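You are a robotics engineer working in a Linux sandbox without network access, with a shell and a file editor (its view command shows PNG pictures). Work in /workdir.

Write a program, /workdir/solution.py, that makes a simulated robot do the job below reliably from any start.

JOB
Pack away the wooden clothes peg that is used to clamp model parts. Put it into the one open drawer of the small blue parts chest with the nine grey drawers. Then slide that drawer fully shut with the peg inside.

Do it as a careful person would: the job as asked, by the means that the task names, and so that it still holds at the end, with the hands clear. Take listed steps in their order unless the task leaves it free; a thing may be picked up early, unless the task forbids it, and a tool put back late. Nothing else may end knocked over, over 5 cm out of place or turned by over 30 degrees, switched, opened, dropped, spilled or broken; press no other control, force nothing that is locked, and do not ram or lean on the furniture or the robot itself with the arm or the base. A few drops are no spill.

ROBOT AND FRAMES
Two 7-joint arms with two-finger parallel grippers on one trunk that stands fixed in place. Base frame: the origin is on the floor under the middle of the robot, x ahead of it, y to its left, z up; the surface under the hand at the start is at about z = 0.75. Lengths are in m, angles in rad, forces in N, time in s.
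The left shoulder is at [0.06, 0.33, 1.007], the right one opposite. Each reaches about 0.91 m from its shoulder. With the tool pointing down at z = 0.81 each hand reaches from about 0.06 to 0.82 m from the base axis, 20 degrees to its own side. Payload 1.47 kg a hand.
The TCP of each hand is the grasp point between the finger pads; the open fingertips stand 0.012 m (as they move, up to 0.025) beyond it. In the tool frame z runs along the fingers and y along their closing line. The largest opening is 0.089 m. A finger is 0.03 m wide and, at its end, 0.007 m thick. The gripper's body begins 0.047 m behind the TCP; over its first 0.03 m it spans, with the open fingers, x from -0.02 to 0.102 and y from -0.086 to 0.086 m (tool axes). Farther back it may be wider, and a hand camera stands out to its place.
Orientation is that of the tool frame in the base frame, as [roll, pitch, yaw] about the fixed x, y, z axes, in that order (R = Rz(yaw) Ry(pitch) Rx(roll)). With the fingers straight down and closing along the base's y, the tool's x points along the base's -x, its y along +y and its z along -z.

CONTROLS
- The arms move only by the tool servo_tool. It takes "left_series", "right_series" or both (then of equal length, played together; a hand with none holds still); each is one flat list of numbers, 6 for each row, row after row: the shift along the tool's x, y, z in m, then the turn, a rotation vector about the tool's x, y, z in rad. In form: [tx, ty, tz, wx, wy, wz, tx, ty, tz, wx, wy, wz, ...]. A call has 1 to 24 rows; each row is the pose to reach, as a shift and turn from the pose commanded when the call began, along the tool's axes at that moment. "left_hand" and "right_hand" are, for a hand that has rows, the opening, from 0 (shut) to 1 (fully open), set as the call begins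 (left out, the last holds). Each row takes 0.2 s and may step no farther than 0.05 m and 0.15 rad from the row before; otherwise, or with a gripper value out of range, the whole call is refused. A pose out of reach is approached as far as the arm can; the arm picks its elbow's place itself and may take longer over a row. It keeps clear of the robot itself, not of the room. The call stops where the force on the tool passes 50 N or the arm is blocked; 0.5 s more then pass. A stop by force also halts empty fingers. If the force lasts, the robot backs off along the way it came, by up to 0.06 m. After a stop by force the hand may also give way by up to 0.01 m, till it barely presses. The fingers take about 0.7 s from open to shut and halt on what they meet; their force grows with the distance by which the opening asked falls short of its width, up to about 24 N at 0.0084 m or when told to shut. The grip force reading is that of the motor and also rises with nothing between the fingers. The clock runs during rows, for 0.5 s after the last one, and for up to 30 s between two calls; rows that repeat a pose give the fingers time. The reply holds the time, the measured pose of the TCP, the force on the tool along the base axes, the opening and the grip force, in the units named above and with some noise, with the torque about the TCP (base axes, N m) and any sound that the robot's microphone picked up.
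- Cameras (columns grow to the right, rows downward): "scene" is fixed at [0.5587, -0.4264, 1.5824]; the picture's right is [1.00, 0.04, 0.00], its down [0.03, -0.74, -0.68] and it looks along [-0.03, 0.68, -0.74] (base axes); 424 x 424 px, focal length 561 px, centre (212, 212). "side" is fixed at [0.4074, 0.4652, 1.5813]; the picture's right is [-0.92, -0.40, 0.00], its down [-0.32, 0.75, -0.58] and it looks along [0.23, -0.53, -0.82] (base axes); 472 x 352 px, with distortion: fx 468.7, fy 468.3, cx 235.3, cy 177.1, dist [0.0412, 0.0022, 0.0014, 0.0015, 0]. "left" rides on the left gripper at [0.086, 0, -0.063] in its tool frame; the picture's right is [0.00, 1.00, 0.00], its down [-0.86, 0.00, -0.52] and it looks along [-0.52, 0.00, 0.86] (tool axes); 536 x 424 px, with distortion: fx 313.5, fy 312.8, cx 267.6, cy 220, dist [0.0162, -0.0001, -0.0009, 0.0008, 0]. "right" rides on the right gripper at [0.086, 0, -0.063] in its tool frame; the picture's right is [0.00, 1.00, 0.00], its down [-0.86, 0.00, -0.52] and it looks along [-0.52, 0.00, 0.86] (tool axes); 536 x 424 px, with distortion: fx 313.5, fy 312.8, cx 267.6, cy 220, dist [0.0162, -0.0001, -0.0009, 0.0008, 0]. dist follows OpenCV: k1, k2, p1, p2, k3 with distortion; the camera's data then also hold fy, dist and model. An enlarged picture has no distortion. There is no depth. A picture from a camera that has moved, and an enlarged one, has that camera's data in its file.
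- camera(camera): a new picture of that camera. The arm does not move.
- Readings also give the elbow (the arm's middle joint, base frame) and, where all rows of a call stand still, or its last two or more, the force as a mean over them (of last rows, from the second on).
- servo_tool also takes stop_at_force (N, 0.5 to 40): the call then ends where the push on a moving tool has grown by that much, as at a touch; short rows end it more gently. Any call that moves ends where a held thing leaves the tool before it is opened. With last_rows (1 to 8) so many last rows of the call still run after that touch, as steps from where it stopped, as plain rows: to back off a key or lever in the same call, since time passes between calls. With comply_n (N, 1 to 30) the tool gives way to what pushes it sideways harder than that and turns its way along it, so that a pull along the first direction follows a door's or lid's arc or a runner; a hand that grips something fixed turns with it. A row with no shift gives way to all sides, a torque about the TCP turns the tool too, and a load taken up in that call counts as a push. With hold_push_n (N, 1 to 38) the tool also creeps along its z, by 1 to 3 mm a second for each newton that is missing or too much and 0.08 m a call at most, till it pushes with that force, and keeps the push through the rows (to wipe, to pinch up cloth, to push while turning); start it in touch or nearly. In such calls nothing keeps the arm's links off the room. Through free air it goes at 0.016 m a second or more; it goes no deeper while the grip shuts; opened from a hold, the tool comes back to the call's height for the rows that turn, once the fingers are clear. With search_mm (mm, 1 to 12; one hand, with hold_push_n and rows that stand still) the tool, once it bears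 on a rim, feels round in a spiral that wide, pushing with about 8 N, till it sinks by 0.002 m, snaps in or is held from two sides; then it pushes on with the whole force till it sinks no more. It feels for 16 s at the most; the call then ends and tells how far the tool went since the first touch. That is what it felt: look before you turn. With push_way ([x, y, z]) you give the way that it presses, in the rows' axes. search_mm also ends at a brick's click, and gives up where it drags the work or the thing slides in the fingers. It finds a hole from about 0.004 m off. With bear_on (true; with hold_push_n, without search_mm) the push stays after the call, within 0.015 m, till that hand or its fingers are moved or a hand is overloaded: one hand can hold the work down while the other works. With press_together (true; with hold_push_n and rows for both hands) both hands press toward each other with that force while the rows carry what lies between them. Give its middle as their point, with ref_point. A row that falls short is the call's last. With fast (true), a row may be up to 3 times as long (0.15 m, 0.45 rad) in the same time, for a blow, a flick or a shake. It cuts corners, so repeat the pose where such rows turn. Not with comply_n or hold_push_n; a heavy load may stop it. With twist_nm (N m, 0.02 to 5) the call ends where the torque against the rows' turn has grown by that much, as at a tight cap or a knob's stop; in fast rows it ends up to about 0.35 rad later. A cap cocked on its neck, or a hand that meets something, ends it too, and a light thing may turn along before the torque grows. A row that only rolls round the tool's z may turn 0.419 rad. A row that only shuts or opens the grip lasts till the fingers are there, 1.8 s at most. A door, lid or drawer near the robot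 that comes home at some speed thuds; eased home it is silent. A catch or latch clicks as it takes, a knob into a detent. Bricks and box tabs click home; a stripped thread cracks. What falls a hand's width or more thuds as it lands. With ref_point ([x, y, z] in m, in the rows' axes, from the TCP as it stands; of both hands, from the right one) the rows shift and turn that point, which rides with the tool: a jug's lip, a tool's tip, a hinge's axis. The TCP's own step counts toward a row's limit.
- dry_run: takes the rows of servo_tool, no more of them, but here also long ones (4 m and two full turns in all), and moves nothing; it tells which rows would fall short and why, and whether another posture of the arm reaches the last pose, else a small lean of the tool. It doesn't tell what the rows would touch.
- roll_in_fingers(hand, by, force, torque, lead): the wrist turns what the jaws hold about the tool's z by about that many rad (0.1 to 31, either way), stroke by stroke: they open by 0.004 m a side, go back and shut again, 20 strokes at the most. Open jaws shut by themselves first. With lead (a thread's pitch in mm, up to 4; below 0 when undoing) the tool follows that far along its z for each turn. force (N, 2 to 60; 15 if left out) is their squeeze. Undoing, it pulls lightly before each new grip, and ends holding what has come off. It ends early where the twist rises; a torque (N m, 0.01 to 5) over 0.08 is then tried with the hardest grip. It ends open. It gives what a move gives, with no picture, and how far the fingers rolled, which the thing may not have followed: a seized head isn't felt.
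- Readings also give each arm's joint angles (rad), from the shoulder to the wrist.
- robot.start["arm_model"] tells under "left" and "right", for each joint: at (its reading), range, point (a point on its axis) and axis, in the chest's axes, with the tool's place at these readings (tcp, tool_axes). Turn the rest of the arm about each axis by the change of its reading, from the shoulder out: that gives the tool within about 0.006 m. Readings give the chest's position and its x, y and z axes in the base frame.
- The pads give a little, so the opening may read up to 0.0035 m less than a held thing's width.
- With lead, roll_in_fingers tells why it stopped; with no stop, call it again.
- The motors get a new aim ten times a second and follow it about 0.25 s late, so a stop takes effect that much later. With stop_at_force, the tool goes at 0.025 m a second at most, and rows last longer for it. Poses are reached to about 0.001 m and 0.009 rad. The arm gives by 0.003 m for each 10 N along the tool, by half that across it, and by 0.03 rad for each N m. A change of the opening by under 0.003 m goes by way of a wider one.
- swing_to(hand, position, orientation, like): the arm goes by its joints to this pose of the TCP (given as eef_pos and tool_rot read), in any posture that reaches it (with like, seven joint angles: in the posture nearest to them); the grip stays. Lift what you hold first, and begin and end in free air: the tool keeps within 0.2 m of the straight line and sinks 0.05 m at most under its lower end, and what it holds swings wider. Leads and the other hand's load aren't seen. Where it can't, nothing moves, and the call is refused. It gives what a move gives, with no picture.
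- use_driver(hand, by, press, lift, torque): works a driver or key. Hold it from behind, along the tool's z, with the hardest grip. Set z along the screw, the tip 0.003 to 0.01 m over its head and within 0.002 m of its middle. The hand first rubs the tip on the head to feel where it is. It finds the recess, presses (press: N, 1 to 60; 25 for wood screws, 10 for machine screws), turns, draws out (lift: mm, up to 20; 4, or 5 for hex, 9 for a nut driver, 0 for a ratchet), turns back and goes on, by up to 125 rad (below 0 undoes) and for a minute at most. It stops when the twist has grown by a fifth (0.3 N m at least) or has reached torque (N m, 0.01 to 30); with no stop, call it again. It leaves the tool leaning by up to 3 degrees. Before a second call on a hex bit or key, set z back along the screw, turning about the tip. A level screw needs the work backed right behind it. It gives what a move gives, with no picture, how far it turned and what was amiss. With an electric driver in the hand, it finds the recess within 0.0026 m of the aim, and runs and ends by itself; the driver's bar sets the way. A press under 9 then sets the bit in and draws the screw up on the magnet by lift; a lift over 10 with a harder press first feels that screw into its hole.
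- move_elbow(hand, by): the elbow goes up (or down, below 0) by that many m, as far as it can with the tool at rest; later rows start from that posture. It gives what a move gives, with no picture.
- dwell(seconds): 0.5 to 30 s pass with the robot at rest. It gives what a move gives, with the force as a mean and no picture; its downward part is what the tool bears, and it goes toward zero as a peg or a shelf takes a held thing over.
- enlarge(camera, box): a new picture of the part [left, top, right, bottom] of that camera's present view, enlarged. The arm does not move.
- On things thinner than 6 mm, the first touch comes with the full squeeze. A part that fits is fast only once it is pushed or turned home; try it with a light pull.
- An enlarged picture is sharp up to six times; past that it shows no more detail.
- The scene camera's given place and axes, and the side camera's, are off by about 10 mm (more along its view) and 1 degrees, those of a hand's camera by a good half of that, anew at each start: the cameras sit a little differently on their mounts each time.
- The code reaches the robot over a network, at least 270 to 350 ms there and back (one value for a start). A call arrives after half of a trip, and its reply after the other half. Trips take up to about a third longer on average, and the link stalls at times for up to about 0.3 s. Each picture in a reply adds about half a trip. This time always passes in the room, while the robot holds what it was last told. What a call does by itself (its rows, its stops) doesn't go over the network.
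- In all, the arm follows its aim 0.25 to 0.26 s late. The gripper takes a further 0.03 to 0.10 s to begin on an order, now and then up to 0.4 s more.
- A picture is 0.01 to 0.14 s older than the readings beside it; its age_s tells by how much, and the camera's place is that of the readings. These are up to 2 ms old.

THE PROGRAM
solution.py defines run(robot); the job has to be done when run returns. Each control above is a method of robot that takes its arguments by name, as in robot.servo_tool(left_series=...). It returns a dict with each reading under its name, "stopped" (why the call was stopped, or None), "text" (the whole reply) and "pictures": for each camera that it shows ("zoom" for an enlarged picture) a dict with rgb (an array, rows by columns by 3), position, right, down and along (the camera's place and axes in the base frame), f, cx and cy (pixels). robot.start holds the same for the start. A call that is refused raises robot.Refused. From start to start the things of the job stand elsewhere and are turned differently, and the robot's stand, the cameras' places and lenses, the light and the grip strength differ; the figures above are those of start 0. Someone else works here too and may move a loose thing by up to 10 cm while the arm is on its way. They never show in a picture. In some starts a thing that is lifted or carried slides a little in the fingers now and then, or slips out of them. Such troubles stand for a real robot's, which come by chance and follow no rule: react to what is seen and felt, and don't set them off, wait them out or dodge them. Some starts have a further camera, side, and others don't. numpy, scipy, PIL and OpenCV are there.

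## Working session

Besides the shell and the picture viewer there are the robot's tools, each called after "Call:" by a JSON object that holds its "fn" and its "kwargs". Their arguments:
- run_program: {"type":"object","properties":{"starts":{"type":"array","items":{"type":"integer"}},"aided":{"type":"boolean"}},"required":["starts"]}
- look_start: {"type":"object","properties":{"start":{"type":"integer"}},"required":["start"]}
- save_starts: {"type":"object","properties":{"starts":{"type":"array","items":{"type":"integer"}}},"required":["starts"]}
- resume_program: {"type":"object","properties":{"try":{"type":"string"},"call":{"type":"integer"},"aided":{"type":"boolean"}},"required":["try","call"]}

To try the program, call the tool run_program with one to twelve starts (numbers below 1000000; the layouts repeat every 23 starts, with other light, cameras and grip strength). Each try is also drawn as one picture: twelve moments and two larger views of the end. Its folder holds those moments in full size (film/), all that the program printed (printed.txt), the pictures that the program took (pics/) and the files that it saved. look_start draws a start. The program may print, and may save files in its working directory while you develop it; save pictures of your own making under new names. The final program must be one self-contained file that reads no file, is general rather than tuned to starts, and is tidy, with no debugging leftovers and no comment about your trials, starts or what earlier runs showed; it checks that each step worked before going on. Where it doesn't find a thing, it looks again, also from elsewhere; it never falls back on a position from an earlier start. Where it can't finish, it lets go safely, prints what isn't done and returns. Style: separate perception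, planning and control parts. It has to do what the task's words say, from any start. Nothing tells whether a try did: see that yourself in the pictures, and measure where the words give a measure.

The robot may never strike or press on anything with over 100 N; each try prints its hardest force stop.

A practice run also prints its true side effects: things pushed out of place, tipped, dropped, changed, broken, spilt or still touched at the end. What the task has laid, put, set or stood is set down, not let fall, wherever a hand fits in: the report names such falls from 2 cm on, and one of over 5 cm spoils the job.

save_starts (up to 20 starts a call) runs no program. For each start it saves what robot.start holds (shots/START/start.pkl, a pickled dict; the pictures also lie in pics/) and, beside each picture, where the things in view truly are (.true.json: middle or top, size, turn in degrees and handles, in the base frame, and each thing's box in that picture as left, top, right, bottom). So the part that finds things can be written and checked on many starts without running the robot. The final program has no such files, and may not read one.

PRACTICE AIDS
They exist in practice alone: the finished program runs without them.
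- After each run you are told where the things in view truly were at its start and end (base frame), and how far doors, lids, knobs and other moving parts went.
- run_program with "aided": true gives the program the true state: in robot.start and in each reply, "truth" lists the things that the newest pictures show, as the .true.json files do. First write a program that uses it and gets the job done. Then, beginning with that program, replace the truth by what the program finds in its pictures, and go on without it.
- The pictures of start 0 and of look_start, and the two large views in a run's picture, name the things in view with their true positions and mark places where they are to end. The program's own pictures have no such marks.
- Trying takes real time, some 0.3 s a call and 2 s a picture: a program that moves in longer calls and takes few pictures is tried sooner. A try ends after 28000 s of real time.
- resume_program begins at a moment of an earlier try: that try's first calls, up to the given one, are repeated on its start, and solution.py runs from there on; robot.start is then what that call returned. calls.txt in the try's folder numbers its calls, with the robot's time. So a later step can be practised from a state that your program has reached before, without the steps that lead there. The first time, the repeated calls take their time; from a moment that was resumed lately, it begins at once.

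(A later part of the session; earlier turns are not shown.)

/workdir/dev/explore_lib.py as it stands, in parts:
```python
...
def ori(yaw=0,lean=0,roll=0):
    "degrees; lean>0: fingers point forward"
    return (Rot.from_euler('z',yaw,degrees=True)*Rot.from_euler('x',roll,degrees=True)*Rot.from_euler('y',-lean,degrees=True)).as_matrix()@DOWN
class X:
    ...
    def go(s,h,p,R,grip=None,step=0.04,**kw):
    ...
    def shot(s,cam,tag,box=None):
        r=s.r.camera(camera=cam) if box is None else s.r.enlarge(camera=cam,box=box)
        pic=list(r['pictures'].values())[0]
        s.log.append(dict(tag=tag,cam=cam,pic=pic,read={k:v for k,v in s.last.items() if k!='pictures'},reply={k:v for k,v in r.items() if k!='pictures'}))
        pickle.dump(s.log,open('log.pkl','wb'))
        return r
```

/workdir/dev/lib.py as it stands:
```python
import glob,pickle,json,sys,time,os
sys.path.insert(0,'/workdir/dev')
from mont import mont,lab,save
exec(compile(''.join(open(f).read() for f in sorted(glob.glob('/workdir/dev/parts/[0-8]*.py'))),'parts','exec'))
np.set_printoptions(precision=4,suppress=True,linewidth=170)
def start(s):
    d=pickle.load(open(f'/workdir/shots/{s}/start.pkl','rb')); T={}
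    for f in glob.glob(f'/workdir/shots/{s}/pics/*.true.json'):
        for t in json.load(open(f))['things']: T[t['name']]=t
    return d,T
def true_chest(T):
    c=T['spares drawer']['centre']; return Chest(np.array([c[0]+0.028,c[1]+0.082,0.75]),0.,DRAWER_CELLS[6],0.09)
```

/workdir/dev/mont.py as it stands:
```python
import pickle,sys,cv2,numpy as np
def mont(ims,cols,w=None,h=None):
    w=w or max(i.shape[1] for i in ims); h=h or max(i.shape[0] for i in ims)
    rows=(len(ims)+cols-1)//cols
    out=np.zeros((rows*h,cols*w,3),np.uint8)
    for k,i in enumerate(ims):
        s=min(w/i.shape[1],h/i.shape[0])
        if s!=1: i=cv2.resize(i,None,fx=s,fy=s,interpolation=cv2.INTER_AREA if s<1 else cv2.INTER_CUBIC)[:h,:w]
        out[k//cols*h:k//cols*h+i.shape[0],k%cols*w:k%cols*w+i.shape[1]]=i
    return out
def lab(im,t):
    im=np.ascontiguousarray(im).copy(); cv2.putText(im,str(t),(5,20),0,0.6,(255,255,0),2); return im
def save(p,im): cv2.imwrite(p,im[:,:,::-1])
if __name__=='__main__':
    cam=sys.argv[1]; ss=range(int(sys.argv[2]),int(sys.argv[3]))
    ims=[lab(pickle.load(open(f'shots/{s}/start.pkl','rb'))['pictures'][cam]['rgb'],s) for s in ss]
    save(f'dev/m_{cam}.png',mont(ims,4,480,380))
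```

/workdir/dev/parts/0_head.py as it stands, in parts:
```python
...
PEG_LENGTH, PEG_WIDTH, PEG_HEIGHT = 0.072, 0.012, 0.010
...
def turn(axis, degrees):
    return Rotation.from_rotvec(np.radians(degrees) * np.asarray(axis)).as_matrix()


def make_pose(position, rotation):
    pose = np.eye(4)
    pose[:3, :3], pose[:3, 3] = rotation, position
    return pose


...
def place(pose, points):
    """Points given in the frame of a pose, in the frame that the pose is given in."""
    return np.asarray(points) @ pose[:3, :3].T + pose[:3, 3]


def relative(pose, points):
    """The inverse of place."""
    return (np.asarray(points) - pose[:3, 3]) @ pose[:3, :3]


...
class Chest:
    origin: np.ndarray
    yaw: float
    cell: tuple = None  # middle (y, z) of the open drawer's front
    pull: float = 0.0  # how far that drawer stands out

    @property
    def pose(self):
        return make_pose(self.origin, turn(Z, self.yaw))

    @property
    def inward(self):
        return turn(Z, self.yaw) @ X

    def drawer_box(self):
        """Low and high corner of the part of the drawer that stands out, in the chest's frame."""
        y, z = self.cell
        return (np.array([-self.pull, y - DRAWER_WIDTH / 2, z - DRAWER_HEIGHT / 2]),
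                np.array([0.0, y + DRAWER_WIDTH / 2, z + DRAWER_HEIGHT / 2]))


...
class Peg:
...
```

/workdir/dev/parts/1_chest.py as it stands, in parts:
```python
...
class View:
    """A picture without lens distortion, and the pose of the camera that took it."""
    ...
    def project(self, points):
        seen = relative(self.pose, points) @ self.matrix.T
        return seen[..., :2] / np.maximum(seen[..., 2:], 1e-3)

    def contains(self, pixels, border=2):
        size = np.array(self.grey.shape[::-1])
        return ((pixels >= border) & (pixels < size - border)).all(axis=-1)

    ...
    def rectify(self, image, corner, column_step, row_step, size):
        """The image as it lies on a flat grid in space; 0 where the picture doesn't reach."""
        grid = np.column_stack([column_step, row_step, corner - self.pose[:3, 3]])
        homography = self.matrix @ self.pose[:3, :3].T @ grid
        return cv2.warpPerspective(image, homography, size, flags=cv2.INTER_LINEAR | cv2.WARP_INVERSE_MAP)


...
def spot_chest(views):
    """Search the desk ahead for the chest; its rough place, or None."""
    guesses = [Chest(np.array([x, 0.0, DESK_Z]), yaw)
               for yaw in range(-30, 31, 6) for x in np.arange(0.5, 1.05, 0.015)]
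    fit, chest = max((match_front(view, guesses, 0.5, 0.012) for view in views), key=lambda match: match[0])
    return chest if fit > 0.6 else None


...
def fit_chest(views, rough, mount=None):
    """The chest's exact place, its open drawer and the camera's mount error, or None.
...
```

View /workdir/dev/a.png

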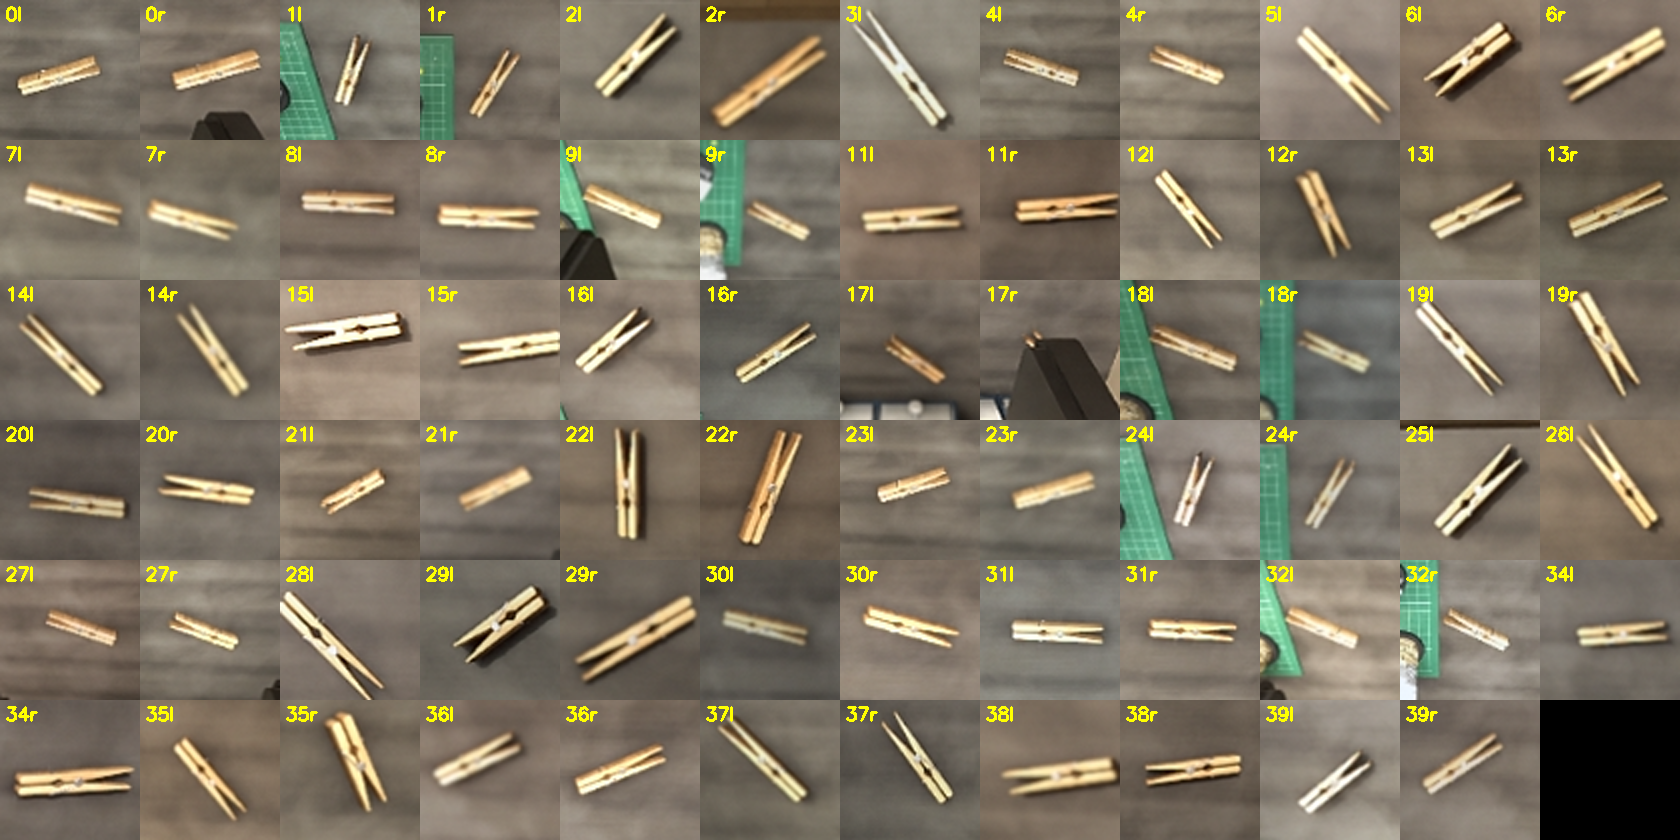

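```bash
cd /workdir; python3 - <<'E'
p='dev/parts/0_head.py'; s=open(p).read()
s=s.replace('''    @property
    def axis(self):
        return turn(Z, self.yaw) @ X
''','''    @property
    def pose(self):
        return make_pose(self.centre, turn(Z, self.yaw))

    @property
    def axis(self):
        return turn(Z, self.yaw) @ X

    def corners(self, grown=0.0):
        half = np.array([PEG_LENGTH / 2 + grown, PEG_WIDTH / 2 + grown, PEG_HEIGHT / 2])
        return place(self.pose, np.array(list(itertools.product((-1, 1), repeat=3))) * half)
''')
open(p,'w').write(s)
E
cat > dev/parts/2_peg.py <<'E'
# ---- The peg -------------------------------------------------------------------------

def woodiness(view):
    """High where the picture is warm and light like bare wood."""
    red, _, blue = cv2.split(np.log(view.rgb + 12))
    return 1.5 * red - blue


def spot_pegs(view, chest):
    """Bars of the peg's size on the desk that are woodier than all around them, the plainest first."""
    step, count = 0.002, 600
    wood, middle = woodiness(view), place(chest.pose, [-0.3, -0.1, 0.7 * PEG_HEIGHT])
    found = []
    for yaw in range(0, 180, 10):
        along, across = (turn(Z, yaw) * step).T[:2]
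        corner = middle - count / 2 * (along + across)
        cells = cv2.blur(view.rectify(wood, corner, along, across, (count, count)), (11, 5))

        def cell(column, row):
            return np.roll(cells, (-row, -column), axis=(0, 1))

        flanks = [cell(third, 0) - cell(third, side) for third in (-12, 0, 12) for side in (-8, 8)]
        ends = [cell(12 * end, 0) - cell(27 * end, 0) for end in (-1, 1)]
        contrast = (np.min(flanks + ends, axis=0) * np.mean(flanks + ends, axis=0).clip(0, 1)).astype(np.float32)
        peaks = (contrast > 0.015) & (contrast >= cv2.dilate(contrast, np.ones((21, 21))))
        found += [(contrast[row, column], Peg(corner + column * along + row * across - 0.2 * PEG_HEIGHT * Z, yaw))
                  for row, column in np.argwhere(peaks)]
    pegs = []
    for contrast, peg in sorted(found, key=lambda item: -item[0]):
        local = relative(chest.pose, peg.centre)
        if local[0] < 0 and all(np.linalg.norm(peg.centre - other.centre) > 0.03 for other in pegs):
            pegs.append(peg); SC.append(contrast)
    return pegs
SC=[]

def outline_mask(view, points):
    """The pixels within the outline of these points."""
    hull = cv2.convexHull(view.project(points).clip(-2000, 2000).round().astype(np.int32))
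    return cv2.fillConvexPoly(np.zeros(view.grey.shape, np.uint8), hull, 1) > 0


def measure_peg(view, rough):
    """Fit the peg's outline to the woody patch near its rough place; None if that is no whole peg."""
    wood = cv2.GaussianBlur(woodiness(view), (0, 0), 0.8)
    inner, near, around = (outline_mask(view, rough.corners(grown)) for grown in (0.0, 0.012, 0.02))
    if inner.sum() < 60 or not (around & ~near).any():
        return None
    peg_level, desk_level = np.percentile(wood[inner], 80), np.percentile(wood[around & ~near], 70)
    _, labels, stats, _ = cv2.connectedComponentsWithStats((around & (wood > (peg_level + desk_level) / 2)).astype(np.uint8))
    parts = [label for label in np.unique(labels[inner]) if label and stats[label, cv2.CC_STAT_AREA] > 0.04 * inner.sum()]
    if peg_level - desk_level < 0.12 or not parts:
        return None
    angles = np.linspace(0, 2 * np.pi, 72, endpoint=False)
    ways = np.array([np.cos(angles), np.sin(angles)])
    reach = (np.argwhere(np.isin(labels, parts))[:, ::-1] @ ways).max(axis=0) + 0.5

    def unpack(values):
        return Peg(np.r_[values[:2], rough.centre[2]], values[2])

    def misfit(values):
        return (view.project(unpack(values).corners()) @ ways).max(axis=0) - reach

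    fit = least_squares(misfit, np.r_[rough.centre[:2], rough.yaw], loss="soft_l1", x_scale=[1e-3, 1e-3, 1])
    pixel = np.linalg.norm(rough.centre - view.pose[:3, 3]) / view.matrix[0, 0]
    DBG[:]=[np.isin(labels, parts),np.abs(fit.fun).mean()*pixel,np.abs(fit.fun).max()*pixel,peg_level-desk_level]
    return unpack(fit.x) if np.abs(fit.fun).max() * pixel < 0.006 else None
DBG=[]

E
cat > dev/t.py <<'E'
from lib import *
t=time.time()
for s in range(40):
    d,T=start(s); p=T['clothes peg']; tc=true_chest(T); o=[]
    for c in ('left','right'):
        v=View(d['pictures'][c]); SC.clear(); P=spot_pegs(v,tc); vis=v.contains(v.project(np.array(p['centre'])),20)
        r=[]
        for q,sc in list(zip(P,SC))[:3]:
            ok=np.linalg.norm(q.centre-p['centre'])<0.035; DBG.clear(); m=measure_peg(v,q)
            r.append(('T' if ok else 'f(%.2f,%.2f)'%tuple(q.centre[:2]))+'%.3f'%sc+('+' if m else '-')+('%.1f'%(DBG[2]*1000) if DBG else ''))
        o.append(('' if vis else '[out] ')+' '.join(r))
    print(s,*o,sep=' | ')
print((time.time()-t)/80)
E
python3 dev/t.py
```

```text
0 | f(0.64,-0.29)0.400-13.1 T0.282+1.7 f(0.66,-0.18)0.116-23.7 | T0.241+2.9 f(0.64,-0.24)0.184-10.4 f(0.56,-0.33)0.080-17.8
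1 | f(0.64,-0.31)0.364-15.5 f(0.66,-0.35)0.178-25.6 T0.152+2.6 | T0.260+2.9 f(0.65,-0.30)0.230-10.8 f(0.57,-0.65)0.086-
2 | f(0.67,-0.36)0.512-10.8 T0.132+2.4 f(0.84,-0.13)0.107-15.8 | T0.452+2.6 f(0.40,0.20)0.220-34.3 f(0.62,-0.65)0.147-31.0
3 | f(0.64,-0.26)0.307-13.9 f(0.66,-0.16)0.075-21.5 f(0.79,-0.25)0.064-21.5 | T0.272-13.2 f(0.64,-0.26)0.179-10.7 f(0.60,-0.59)0.095-
4 | f(0.64,-0.31)0.304-15.5 T0.130+1.9 f(0.65,-0.21)0.110-19.1 | f(0.63,-0.31)0.205-11.3 T0.132+2.1 f(0.36,0.25)0.125-21.4
5 | f(0.65,-0.25)0.288-13.3 f(0.54,-0.27)0.157-25.3 f(0.66,-0.15)0.124-17.2 | T0.492-6.6 f(0.62,-0.24)0.169-10.4 f(0.66,-0.33)0.072-22.3
6 | f(0.63,-0.30)0.348-13.5 T0.139+2.9 f(0.65,-0.20)0.131-17.7 | f(0.64,-0.30)0.151-11.8 T0.139+2.4 f(0.55,-0.67)0.084-28.7
7 | f(0.26,-0.11)0.385-23.2 f(0.26,-0.07)0.277-35.7 f(0.68,-0.30)0.268-14.2 | T0.172+2.1 f(0.69,-0.31)0.131-12.8 f(0.61,-0.40)0.099-13.9
8 | f(0.62,-0.29)0.300-16.6 T0.161+2.1 f(0.65,-0.21)0.144-20.4 | f(0.42,0.25)0.238-37.4 T0.191+1.5 f(0.65,-0.32)0.184-12.1
9 | f(0.68,-0.31)0.303-13.9 f(0.70,-0.21)0.218-16.2 f(0.26,-0.14)0.212- | T0.236+2.3 f(0.71,-0.29)0.131-10.6 f(0.62,-0.38)0.119-16.8
10 | [out] f(0.67,-0.28)0.085-23.8 f(0.61,-0.33)0.075-29.6 f(0.59,-0.30)0.072-24.9 | [out] f(0.64,-0.35)0.274-11.2 f(0.55,-0.44)0.059-17.3 f(0.68,-0.45)0.052-27.8
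11 | f(0.63,-0.30)0.308-13.4 f(0.65,-0.20)0.116-16.3 T0.093+4.2 | T0.326+1.9 f(0.64,-0.29)0.237-10.8 f(0.55,-0.58)0.178-24.3
12 | f(0.64,-0.26)0.341-12.2 T0.130+2.4 f(0.66,-0.29)0.090-31.7 | T0.344+3.1 f(0.64,-0.25)0.148-10.6 f(0.56,-0.34)0.075-20.2
13 | f(0.64,-0.29)0.599-11.9 T0.143+3.1 f(0.66,-0.20)0.134-24.1 | T0.277+2.0 f(0.64,-0.30)0.241-11.0 f(0.41,-0.51)0.188-12.1
14 | f(0.64,-0.26)0.303-13.8 T0.213+2.5 f(0.66,-0.16)0.103-16.5 | T0.186+2.5 f(0.55,-0.54)0.167-25.0 f(0.64,-0.25)0.151-10.1
15 | f(0.63,-0.32)0.244-14.1 f(0.77,-0.33)0.108-11.5 f(0.78,-0.14)0.058-12.8 | f(0.64,-0.29)0.121-10.6 f(0.51,0.27)0.093-20.7 T0.074+2.0
16 | f(0.63,-0.32)0.594-15.5 f(0.65,-0.22)0.108-20.7 f(0.78,-0.31)0.057-24.7 | T0.284+2.1 f(0.64,-0.29)0.245-9.6 f(0.40,0.26)0.184-24.4
17 | f(0.64,-0.35)0.398-14.6 T0.395+2.4 f(0.67,-0.27)0.122-17.8 | f(0.64,-0.36)0.227-10.3 f(0.55,-0.62)0.135-28.5 f(0.43,-0.57)0.118-18.8
18 | f(0.64,-0.25)0.329-12.3 T0.242+2.8 f(0.65,-0.15)0.134-16.5 | T0.296+2.2 f(0.64,-0.24)0.186-10.8 f(0.43,0.31)0.169-37.8
19 | f(0.65,-0.33)0.405-15.5 f(0.66,-0.22)0.104-17.9 T0.055+2.2 | f(0.64,-0.30)0.244-10.5 f(0.55,-0.58)0.216-15.9 T0.178+1.8
20 | f(0.65,-0.29)0.653-11.5 f(0.23,-0.08)0.237-18.3 T0.203+1.5 | f(0.56,-0.58)0.247-14.6 f(0.64,-0.31)0.247-12.3 T0.235+2.6
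21 | f(0.64,-0.35)0.520-14.2 T0.135+2.9 f(0.66,-0.25)0.098-22.9 | f(0.64,-0.34)0.178-10.1 T0.176+2.0 f(0.56,-0.44)0.075-17.7
22 | f(0.63,-0.29)0.401-16.8 T0.133-8.6 f(0.66,-0.21)0.129-23.2 | T0.409+2.5 f(0.64,-0.30)0.171-11.4 f(0.55,-0.60)0.126-21.6
23 | f(0.63,-0.25)0.380-10.8 T0.216+2.8 f(0.65,-0.15)0.118-19.6 | T0.238+1.6 f(0.64,-0.25)0.128-10.7 f(0.51,0.30)0.114-14.2
24 | f(0.64,-0.30)0.309-12.2 f(0.65,-0.34)0.116-31.2 f(0.54,-0.33)0.113-21.9 | f(0.64,-0.30)0.194-10.6 f(0.36,0.25)0.127-19.7 T0.096+2.7
25 | f(0.69,-0.35)0.492-12.1 f(0.71,-0.25)0.148-20.4 T0.046+4.9 | [out] f(0.69,-0.35)0.208-9.4 T0.104-29.1 f(0.60,-0.70)0.071-29.7
26 | f(0.63,-0.25)0.320-13.4 f(0.53,-0.28)0.137-27.1 f(0.65,-0.15)0.132-16.6 | [out] T0.365-16.1 f(0.63,-0.25)0.230-8.9 f(0.54,-0.53)0.158-24.5
27 | f(0.63,-0.29)0.344-13.4 f(0.65,-0.33)0.293-19.4 f(0.65,-0.19)0.135-16.2 | f(0.64,-0.31)0.171-10.4 T0.144+2.4 f(0.55,-0.58)0.081-21.9
28 | f(0.66,-0.28)0.321-11.8 f(0.68,-0.18)0.145-18.9 T0.109+1.3 | T0.332+2.3 f(0.63,-0.23)0.135-10.8 f(0.67,-0.33)0.065-21.5
29 | f(0.63,-0.30)0.440-12.8 T0.207+4.8 f(0.64,-0.20)0.138-18.1 | T0.273+1.6 f(0.56,-0.59)0.167-21.9 f(0.64,-0.29)0.129-11.6
30 | f(0.68,-0.30)0.304-12.8 f(0.70,-0.35)0.220-19.7 f(0.70,-0.21)0.193-18.9 | f(0.26,-0.28)0.270-41.6 f(0.26,-0.37)0.230-22.2 f(0.26,-0.34)0.227-41.6
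31 | f(0.63,-0.29)0.388-11.5 f(0.65,-0.33)0.235-18.3 T0.148+3.3 | f(0.64,-0.30)0.265-10.2 T0.155+1.9 f(0.55,-0.60)0.115-26.8
32 | f(0.69,-0.32)0.227-11.6 f(0.59,-0.34)0.188-18.4 f(0.71,-0.37)0.084-21.6 | f(0.27,-0.46)0.204- f(0.69,-0.29)0.194-9.8 f(0.37,0.26)0.151-21.8
33 | [out] f(0.65,-0.38)0.536-13.0 f(0.66,-0.27)0.133-20.6 f(0.58,-0.28)0.045-23.3 | [out] f(0.64,-0.35)0.294-10.1 f(0.55,-0.61)0.092-33.5 f(0.62,-0.61)0.059-
34 | f(0.63,-0.29)0.327-14.0 f(0.22,-0.14)0.216-13.6 f(0.65,-0.32)0.213-25.9 | T0.288+1.5 f(0.56,-0.57)0.209-20.3 f(0.41,-0.51)0.166-15.6
35 | f(0.65,-0.25)0.306-12.7 f(0.67,-0.29)0.239-21.2 f(0.23,-0.10)0.239-17.5 | T0.239+2.0 f(0.65,-0.24)0.130-11.2 f(0.55,-0.53)0.097-22.3
36 | f(0.62,-0.30)0.418-15.6 f(0.65,-0.22)0.152-22.8 T0.094+3.6 | T0.204+2.1 f(0.64,-0.31)0.198-9.7 f(0.55,-0.65)0.069-25.0
37 | f(0.63,-0.25)0.292-13.2 T0.184+3.3 f(0.65,-0.16)0.129-16.7 | f(0.63,-0.24)0.231-9.4 f(0.55,-0.53)0.175-25.4 T0.139+1.9
38 | f(0.63,-0.28)0.459-14.4 f(0.66,-0.20)0.138-18.3 T0.100+3.1 | T0.268+2.0 f(0.64,-0.30)0.217-9.3 f(0.67,-0.39)0.087-23.9
39 | f(0.65,-0.30)0.321-13.3 f(0.67,-0.34)0.121-28.5 f(0.55,-0.32)0.114-20.3 | f(0.63,-0.30)0.194-11.6 T0.111+1.5 f(0.34,0.24)0.110-18.7
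0.5795249521732331
```

```bash
cd /workdir; cat > dev/t.py <<'E'
from lib import *
t=time.time(); fr=[];ims=[]
for s in range(40):
    d,T=start(s); p=T['clothes peg']; tc=true_chest(T); o=[]
    for c in ('left','right'):
        v=View(d['pictures'][c]); SC.clear(); P=spot_pegs(v,tc); vis=v.contains(v.project(np.array(p['centre'])),20)
        r=[str(len(P))]
        for k,(q,sc) in enumerate(zip(P,SC)):
            ok=np.linalg.norm(q.centre-p['centre'])<0.035; DBG.clear(); m=measure_peg(v,q)
            if ok or m: r.append(('T' if ok else 'FALSE(%.2f,%.2f)'%tuple(q.centre[:2]))+'#%d %.3f'%(k,sc)+('+' if m else '-')+('%.1f/%.1f'%(DBG[1]*1000,DBG[2]*1000) if DBG else ''))
            elif DBG: fr.append((DBG[2]*1000,DBG[1]*1000))
            if ok and not m and DBG:
                x,y=v.project(q.centre).round().astype(int); im=v.rgb.astype(np.uint8); im2=im.copy(); im2[DBG[0]]=(255,0,0)
                ims+= [lab(cv2.getRectSubPix(i,(90,90),(float(x),float(y))),f'{s}{c[0]}') for i in (im,im2)]
        o.append(('' if vis else '[out] ')+' '.join(r))
    print(s,*o,sep=' | ',end='\n' if s%2 else '   ||   ')
print(np.array(sorted(fr)[:12]).round(1).tolist()); save('dev/a.png',mont(ims,8,180,180))
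E
python3 dev/t.py
```

```text
0 | 16 T#1 0.282+0.6/1.7 | 21 T#0 0.241+1.2/2.9   ||   1 | 17 T#2 0.152+1.4/2.6 | 19 T#0 0.260+0.9/2.9
2 | 14 T#1 0.132+1.0/2.4 | 20 T#0 0.452+1.2/2.6   ||   3 | 14 | 28 T#0 0.272-6.6/13.2
4 | 17 T#1 0.130+1.1/1.9 | 25 T#1 0.132+0.7/2.1   ||   5 | 19 T#6 0.074+1.7/4.2 | 25 T#0 0.492-1.4/6.6
6 | 19 T#1 0.139+1.4/2.9 | 18 T#1 0.139+0.6/2.4   ||   7 | 22 T#4 0.155+1.1/2.0 | 22 T#0 0.172+0.7/2.1
8 | 18 T#1 0.161+1.2/2.1 | 22 T#1 0.191+0.4/1.5   ||   9 | 20 T#4 0.132+1.9/4.0 | 20 T#0 0.236+0.8/2.3
10 | [out] 11 T#10 0.018-11.9/29.1 | [out] 17 T#6 0.036-   ||   11 | 18 T#2 0.093+2.1/4.2 | 28 T#0 0.326+0.8/1.9
12 | 21 T#1 0.130+1.5/2.4 | 20 T#0 0.344+1.6/3.1   ||   13 | 14 T#1 0.143+1.4/3.1 | 22 T#0 0.277+0.7/2.0
14 | 21 T#1 0.213+1.2/2.5 | 19 T#0 0.186+1.0/2.5   ||   15 | 11 | 22 T#2 0.074+0.6/2.0
16 | 16 T#3 0.056-3.0/6.8 | 23 T#0 0.284+1.1/2.1   ||   17 | 16 T#1 0.395+0.6/2.4 | 23
18 | 21 T#1 0.242+1.7/2.8 | 24 T#0 0.296+1.2/2.2   ||   19 | 17 T#2 0.055+1.2/2.2 | 20 T#2 0.178+0.7/1.8
20 | 18 T#2 0.203+0.7/1.5 | 23 T#2 0.235+1.0/2.6   ||   21 | 14 T#1 0.135+0.7/2.9 | 21 T#1 0.176+0.8/2.0
22 | 19 T#1 0.133-2.1/8.6 FALSE(0.79,-0.08)#9 0.033+1.1/3.0 | 24 T#0 0.409+0.9/2.5   ||   23 | 16 T#1 0.216+1.2/2.8 | 21 T#0 0.238+0.8/1.6
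24 | 21 T#5 0.062+3.2/5.5 | 30 T#2 0.096+1.3/2.7   ||   25 | 21 T#2 0.046+1.7/4.9 | [out] 25 T#1 0.104-15.8/29.1
26 | 18 T#7 0.061-2.2/6.5 | [out] 27 T#0 0.365-7.4/16.1   ||   27 | 19 T#3 0.134+1.3/2.7 | 23 T#1 0.144+0.7/2.4
28 | 10 T#2 0.109+0.6/1.3 | 24 T#0 0.332+0.8/2.3   ||   29 | 13 T#1 0.207+2.8/4.8 | 19 T#0 0.273+0.7/1.6
30 | 17 T#3 0.191+0.7/1.4 | 29 T#5 0.145+0.4/2.0 FALSE(0.27,-0.14)#17 0.034+1.9/6.0   ||   31 | 14 T#2 0.148+1.7/3.3 | 23 T#1 0.155+0.7/1.9
32 | 20 T#3 0.081-2.3/6.3 | 29 T#5 0.104+1.7/5.8   ||   33 | [out] 13 | [out] 21 T#9 0.040-
34 | 19 T#3 0.168+1.8/3.1 | 18 T#0 0.288+0.7/1.5   ||   35 | 18 T#3 0.147+1.8/3.5 FALSE(0.22,-0.03)#13 0.029+0.9/3.6 | 18 T#0 0.239+0.9/2.0 T#13 0.026-3.9/9.9
36 | 13 T#2 0.094+1.8/3.6 | 24 T#0 0.204+1.0/2.1   ||   37 | 19 T#1 0.184+1.3/3.3 | 27 T#2 0.139+0.9/1.9
38 | 14 T#2 0.100+1.7/3.1 | 23 T#0 0.268+0.4/2.0   ||   39 | 18 T#17 0.016+1.7/2.9 | 16 T#1 0.111+0.7/1.5
[[7.0, 2.0], [7.2, 1.8], [7.9, 3.9], [8.1, 1.9], [8.2, 4.1], [8.6, 1.9], [8.7, 4.2], [8.8, 3.9], [8.8, 4.1], [8.9, 2.4], [9.1, 4.1], [9.2, 4.4]]
```

View /workdir/dev/a.png

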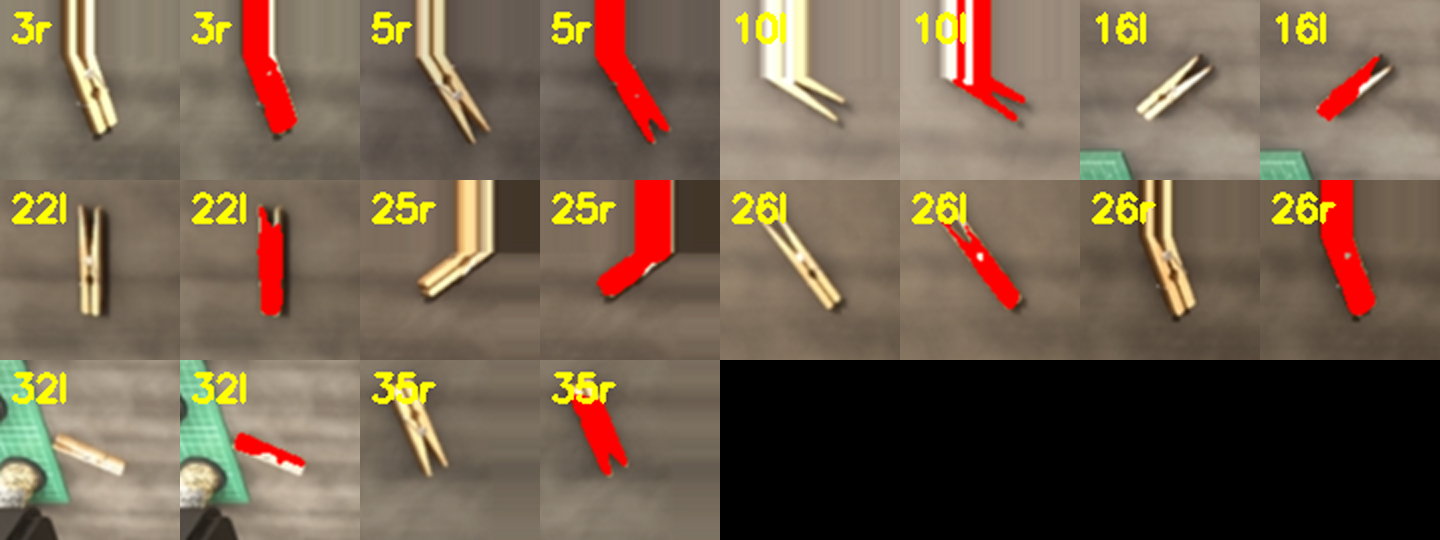

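```bash
cd /workdir; cat > dev/mkset.py <<'E'
from lib import *
S=[]
for s in (2,5,6,8,11,14,16,19):
    d,T=start(s); L=pickle.load(open(f'/workdir/runs/007_start{s}/log.pkl','rb'))
    rough=spot_chest([View(d['pictures'][c]) for c in ('left','right')])
    ch,m=fit_chest([View(e['pic']) for e in L if e['tag'].startswith('survey')],rough)
    S.append((s,ch.__dict__,m))
pickle.dump(S,open('dev/cal007.pkl','wb'))
E
python3 dev/mkset.py; cat > dev/t.py <<'E'
import lib
from lib import *
C=[]
for s,ch,m in pickle.load(open('dev/cal007.pkl','rb')):
    for e in pickle.load(open(f'/workdir/runs/007_start{s}/log.pkl','rb')):
        T={t['name']:t for t in e['reply']['truth']}
        if e['tag'] in ('find','pre','gripped') and 'clothes peg' in T: C.append((e['tag'],s,View(e['pic'],m),T['clothes peg']))
for s in range(40):
    d,T=start(s); p=T['clothes peg']
    for c in ('left','right'):
        v=View(d['pictures'][c])
        if v.contains(v.project(np.array(p['centre'])),40):
            P=[q for q in spot_pegs(v,true_chest(T)) if np.linalg.norm(q.centre-p['centre'])<0.03]
            if P: C.append(('start',s,v,dict(centre=P[0].centre,yaw=P[0].yaw)))
def mk(a,log=True):
    def f(view):
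        if log: red,_,blue=cv2.split(np.log(view.rgb+12)); return (a*red-blue)/(a/1.5)
        red,_,blue=cv2.split(view.rgb); return np.sqrt(np.maximum(red-blue/a,0)+10)/5
    return f
for a,lg in ((1.5,1),(2,1),(3,1),(1.25,0),(1.5,0),(2,0)):
    lib.woodiness=mk(a,lg); R={}
    for tag,s,v,p in C:
        q=Peg(np.array(p['centre'])+[0.002,-0.002,0],p['yaw']+2); DBG.clear(); m=measure_peg(v,q); t=Peg(np.array(p['centre']),p['yaw'])
        R.setdefault(tag,[]).append((DBG[2]*1000 if DBG else 99,*(abs(relative(t.pose,m.centre)[:2]*1000) if m else (0,0)),abs(m.yaw-t.yaw) if m else 0))
    print(a,lg)
    for k,r in R.items():
        r=np.array(r); print('  ',k,len(r),'res med %.1f'%np.median(r[:,0]),'worst',np.sort(r[:,0])[-4:].round(1),*(['err mean',r[:,1:].mean(0).round(1),'max',r[:,1:].max(0).round(1)] if k!='start' else []))
E
python3 dev/t.py
```

```text
1.5 1
   find 10 res med 1.2 worst [1.3 1.6 6.8 7.3] err mean [0.3 0.5 0.2] max [1.2 1.2 0.8]
   pre 10 res med 1.6 worst [1.7 1.8 1.9 4.1] err mean [1.6 0.8 0.7] max [4.1 1.5 5.9]
   gripped 9 res med 2.8 worst [ 4.4  4.6 11.5 11.6] err mean [2.2 1.5 1.6] max [5.7 5.1 6.8]
   start 67 res med 2.4 worst [6.1 6.3 6.8 8.6]
2 1
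   find 10 res med 1.1 worst [1.3 1.3 6.3 7.5] err mean [0.3 0.4 0.1] max [1.1 1.2 0.6]
   pre 10 res med 2.5 worst [2.8 3.3 4.1 5.4] err mean [3.  0.8 0.8] max [8.3 1.4 6.6]
   gripped 9 res med 3.4 worst [ 9.2 11.1 12.3 13.1] err mean [2.8 0.8 0.9] max [9.7 3.2 2.7]
   start 67 res med 2.4 worst [4.6 5.9 6.2 7.7]
3 1
   find 10 res med 1.1 worst [1.4 1.7 5.6 7.5] err mean [0.5 0.5 0.3] max [1.3 1.2 1.4]
   pre 10 res med 2.8 worst [4.2 6.6 6.6 8.5] err mean [2.4 0.5 0.8] max [7.  1.3 7. ]
   gripped 9 res med 5.3 worst [ 6.5 12.7 13.7 14. ] err mean [4.8 0.9 1.9] max [21.9  3.4 10.6]
   start 67 res med 2.6 worst [5.7 5.7 6.6 8.4]
1.25 0
   find 10 res med 1.1 worst [1.2 1.3 6.4 7.5] err mean [0.3 0.4 0.1] max [1.1 1.3 0.7]
   pre 10 res med 2.9 worst [3.  3.4 4.2 6.7] err mean [3.1 0.8 0.8] max [8.7 1.5 6.8]
   gripped 9 res med 3.9 worst [ 9.2 11.5 12.4 13.4] err mean [2.8 0.8 1. ] max [9.7 3.  2.7]
   start 67 res med 2.4 worst [6.2 6.8 8.  9.2]
1.5 0
   find 10 res med 1.1 worst [1.4 1.4 6.  7.5] err mean [0.4 0.4 0.1] max [1.2 1.2 0.4]
   pre 10 res med 3.0 worst [4.2 6.2 6.7 8.1] err mean [2.3 0.5 0.7] max [7.4 1.4 6.9]
   gripped 9 res med 3.8 worst [ 6.3 12.3 13.5 13.6] err mean [3.3 0.8 1. ] max [11.2  2.8  3.1]
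   start 67 res med 2.6 worst [5.7 6.3 8.3 9.6]
2 0
   find 10 res med 1.2 worst [1.5 1.7 5.6 7.5] err mean [0.5 0.5 0.3] max [1.2 1.2 1.5]
   pre 10 res med 4.2 worst [7.  7.8 8.2 9.1] err mean [2.3 0.5 0.8] max [9.1 1.4 7.2]
   gripped 9 res med 6.3 worst [12.8 13.9 14.8 99. ] err mean [2.7 0.5 0.8] max [11.9  1.8  2.4]
   start 67 res med 2.8 worst [5.3 5.9 6.6 8.4]
```

```bash
cd /workdir; cat > dev/t.py <<'E'
import lib
from lib import *
ims=[]
for s,ch,m in pickle.load(open('dev/cal007.pkl','rb')):
    for e in pickle.load(open(f'/workdir/runs/007_start{s}/log.pkl','rb')):
        T={t['name']:t for t in e['reply']['truth']}
        if e['tag'] in ('find','pre','gripped') and 'clothes peg' in T:
            v=View(e['pic'],m); p=T['clothes peg']; t=Peg(np.array(p['centre']),p['yaw'])
            q=Peg(np.array(p['centre'])+[0.002,-0.002,0],p['yaw']+2); DBG.clear(); r=measure_peg(v,q)
            if e['tag']=='find' and DBG[2]<0.003: continue
            im=v.rgb.astype(np.uint8).copy(); cs,_=cv2.findContours(DBG[0].astype(np.uint8),cv2.RETR_LIST,cv2.CHAIN_APPROX_NONE); cv2.drawContours(im,cs,-1,(255,0,0),1)
            cv2.polylines(im,[cv2.convexHull(v.project(t.corners()).round().astype(np.int32))],True,(0,255,255),1)
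            x,y=v.project(t.centre); im=cv2.resize(cv2.getRectSubPix(im,(170,170),(float(x),float(y)-15)),(300,300),interpolation=cv2.INTER_NEAREST)
            ims.append(lab(im,f"{s} {e['tag']} {DBG[2]*1000:.1f} "+(str((relative(t.pose,r.centre)[:2]*1000).round(1)) if r else '')))
save('dev/a.png',mont(ims,6))
E
python3 dev/t.py
```

```text
(no output)
```

View /workdir/dev/a.png

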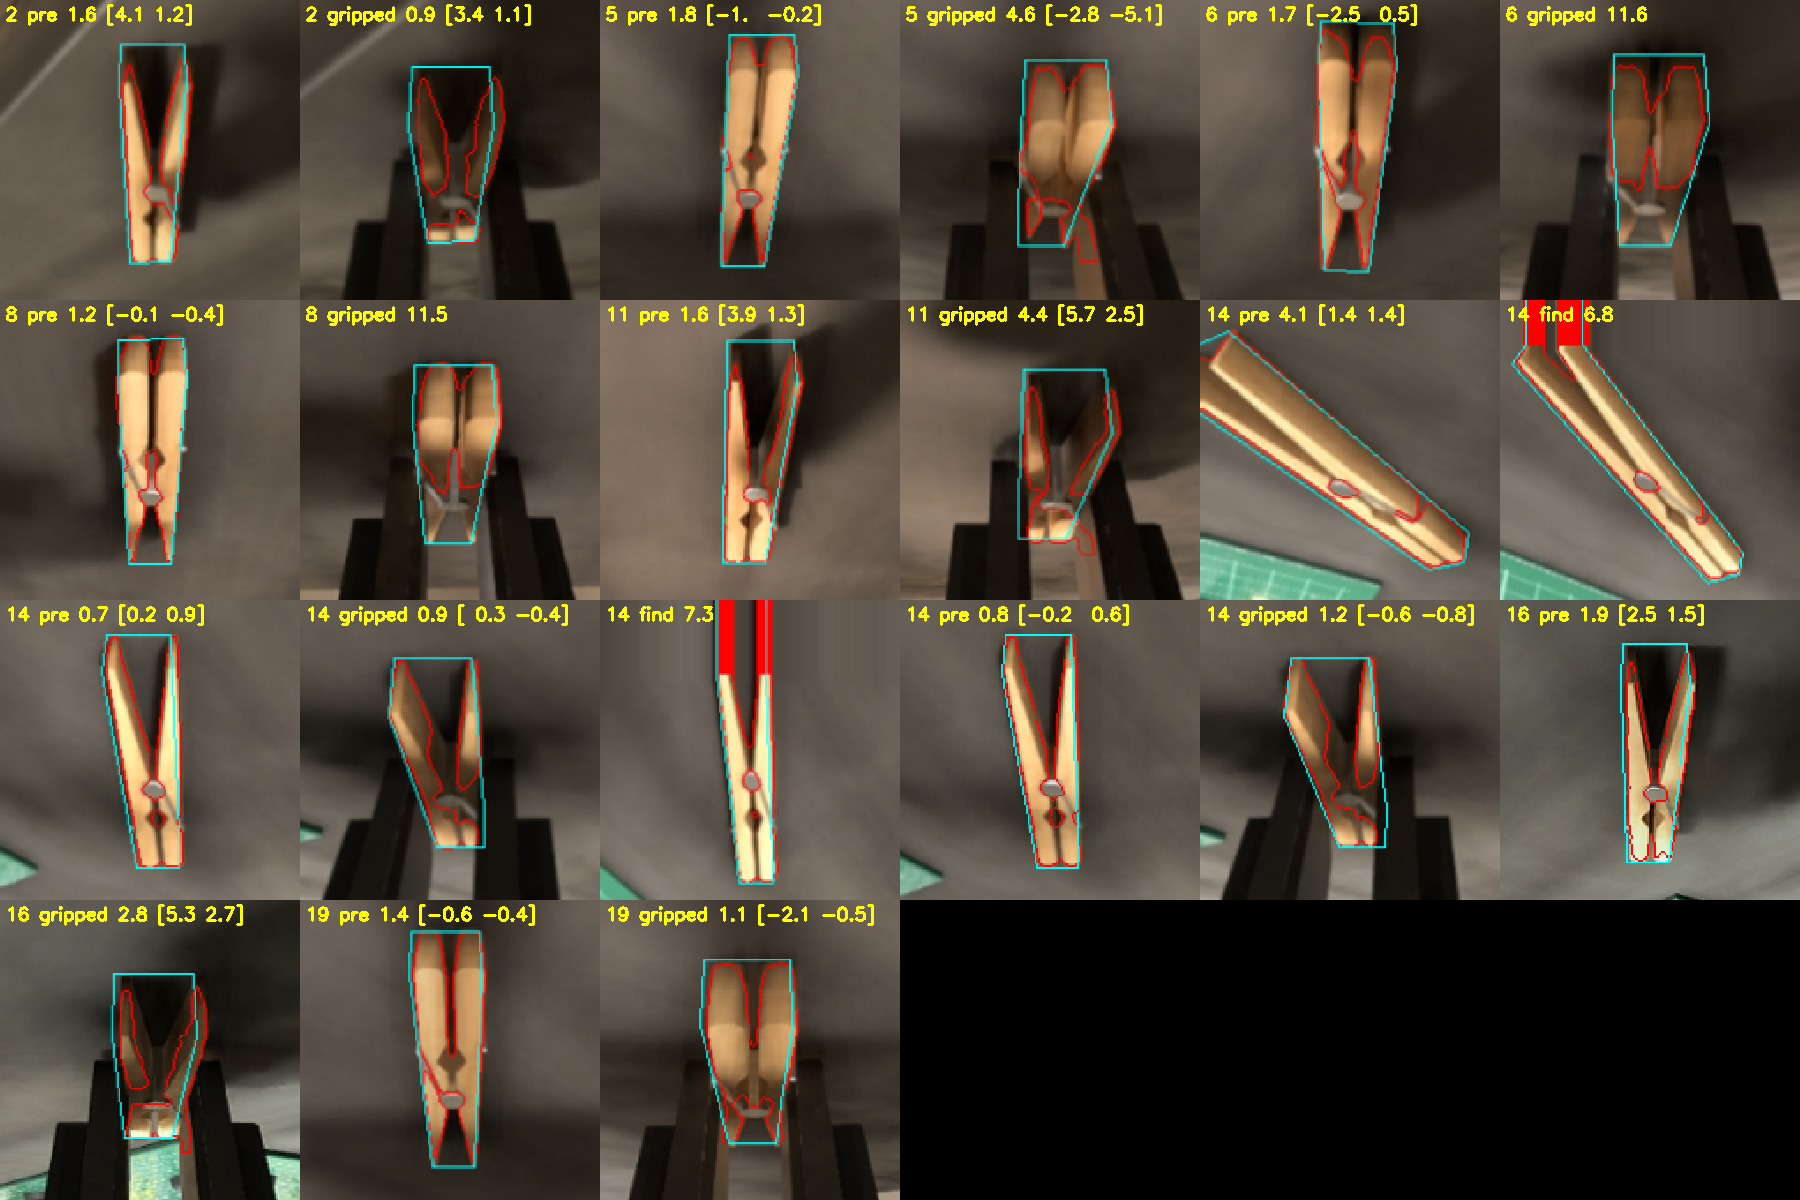

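```bash
cd /workdir; cat > dev/exp5.py <<'E'
def dry(x,h,p,R,show=False):
    p0,R0=x.pose(h); t=R0.T@(np.array(p)-p0); w=Rot.from_matrix(R0.T@R).as_rotvec()
    r=x.r.dry_run(**{h+'_series':np.r_[t,w].tolist()})
    if show: print({k:v for k,v in r.items() if k not in('truth',)})
    return r
def run(robot):
    x=X(robot); T={t['name']:t for t in robot.start['truth']}
    dr=np.array(T['spares drawer']['centre']); peg=np.array(T['clothes peg']['centre']); front=dr[0]+0.03
    h='right'
    x.go('left',[0.3,0.42,1.05],ori())
    tgt=np.array([front,dr[1]+0.082,0.83])
    for i,(az,dep,dist,tw) in enumerate([(8,48,0.46,0),(20,32,0.36,25),(0,15,0.30,0),(-15,35,0.38,-25)]):
        az=-az+10; a,d=np.radians([az,dep]); al=np.array([np.cos(a)*np.cos(d),np.sin(a)*np.cos(d),-np.sin(d)])
        R=Rot.from_rotvec(-al*np.radians(-tw-25)).as_matrix()@ori(az,59-dep)
        x.go(h,tgt-al*dist-R@[0.086,0,-0.063],R); x.shot(h,'survey%d'%i)
    R=ori(0,10); c=np.array([min(peg[0]-0.16,front-0.29),peg[1],0.99])
    for i,o in enumerate([(0,0,0),(0,-0.04,0),(-0.04,0,0.01)]):
        x.go(h,c+o-R@[0.086,0,-0.063],R); x.shot(h,'scan%d'%i)
    dry(x,h,[0.5,0,0.8],ori(0,30),True)
    dry(x,h,[0.95,0.1,0.8],ori(0,30),True)
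    dry(x,h,[0.5,0,0.8],ori(90,30),True)
    print([ (j['range']) for j in robot.start['arm_model']['right']['joints']] if 'joints' in robot.start['arm_model']['right'] else robot.start['arm_model']['right'].keys())
E
cat dev/explore_lib.py dev/exp5.py > solution.py
```

```text
(no output)
```

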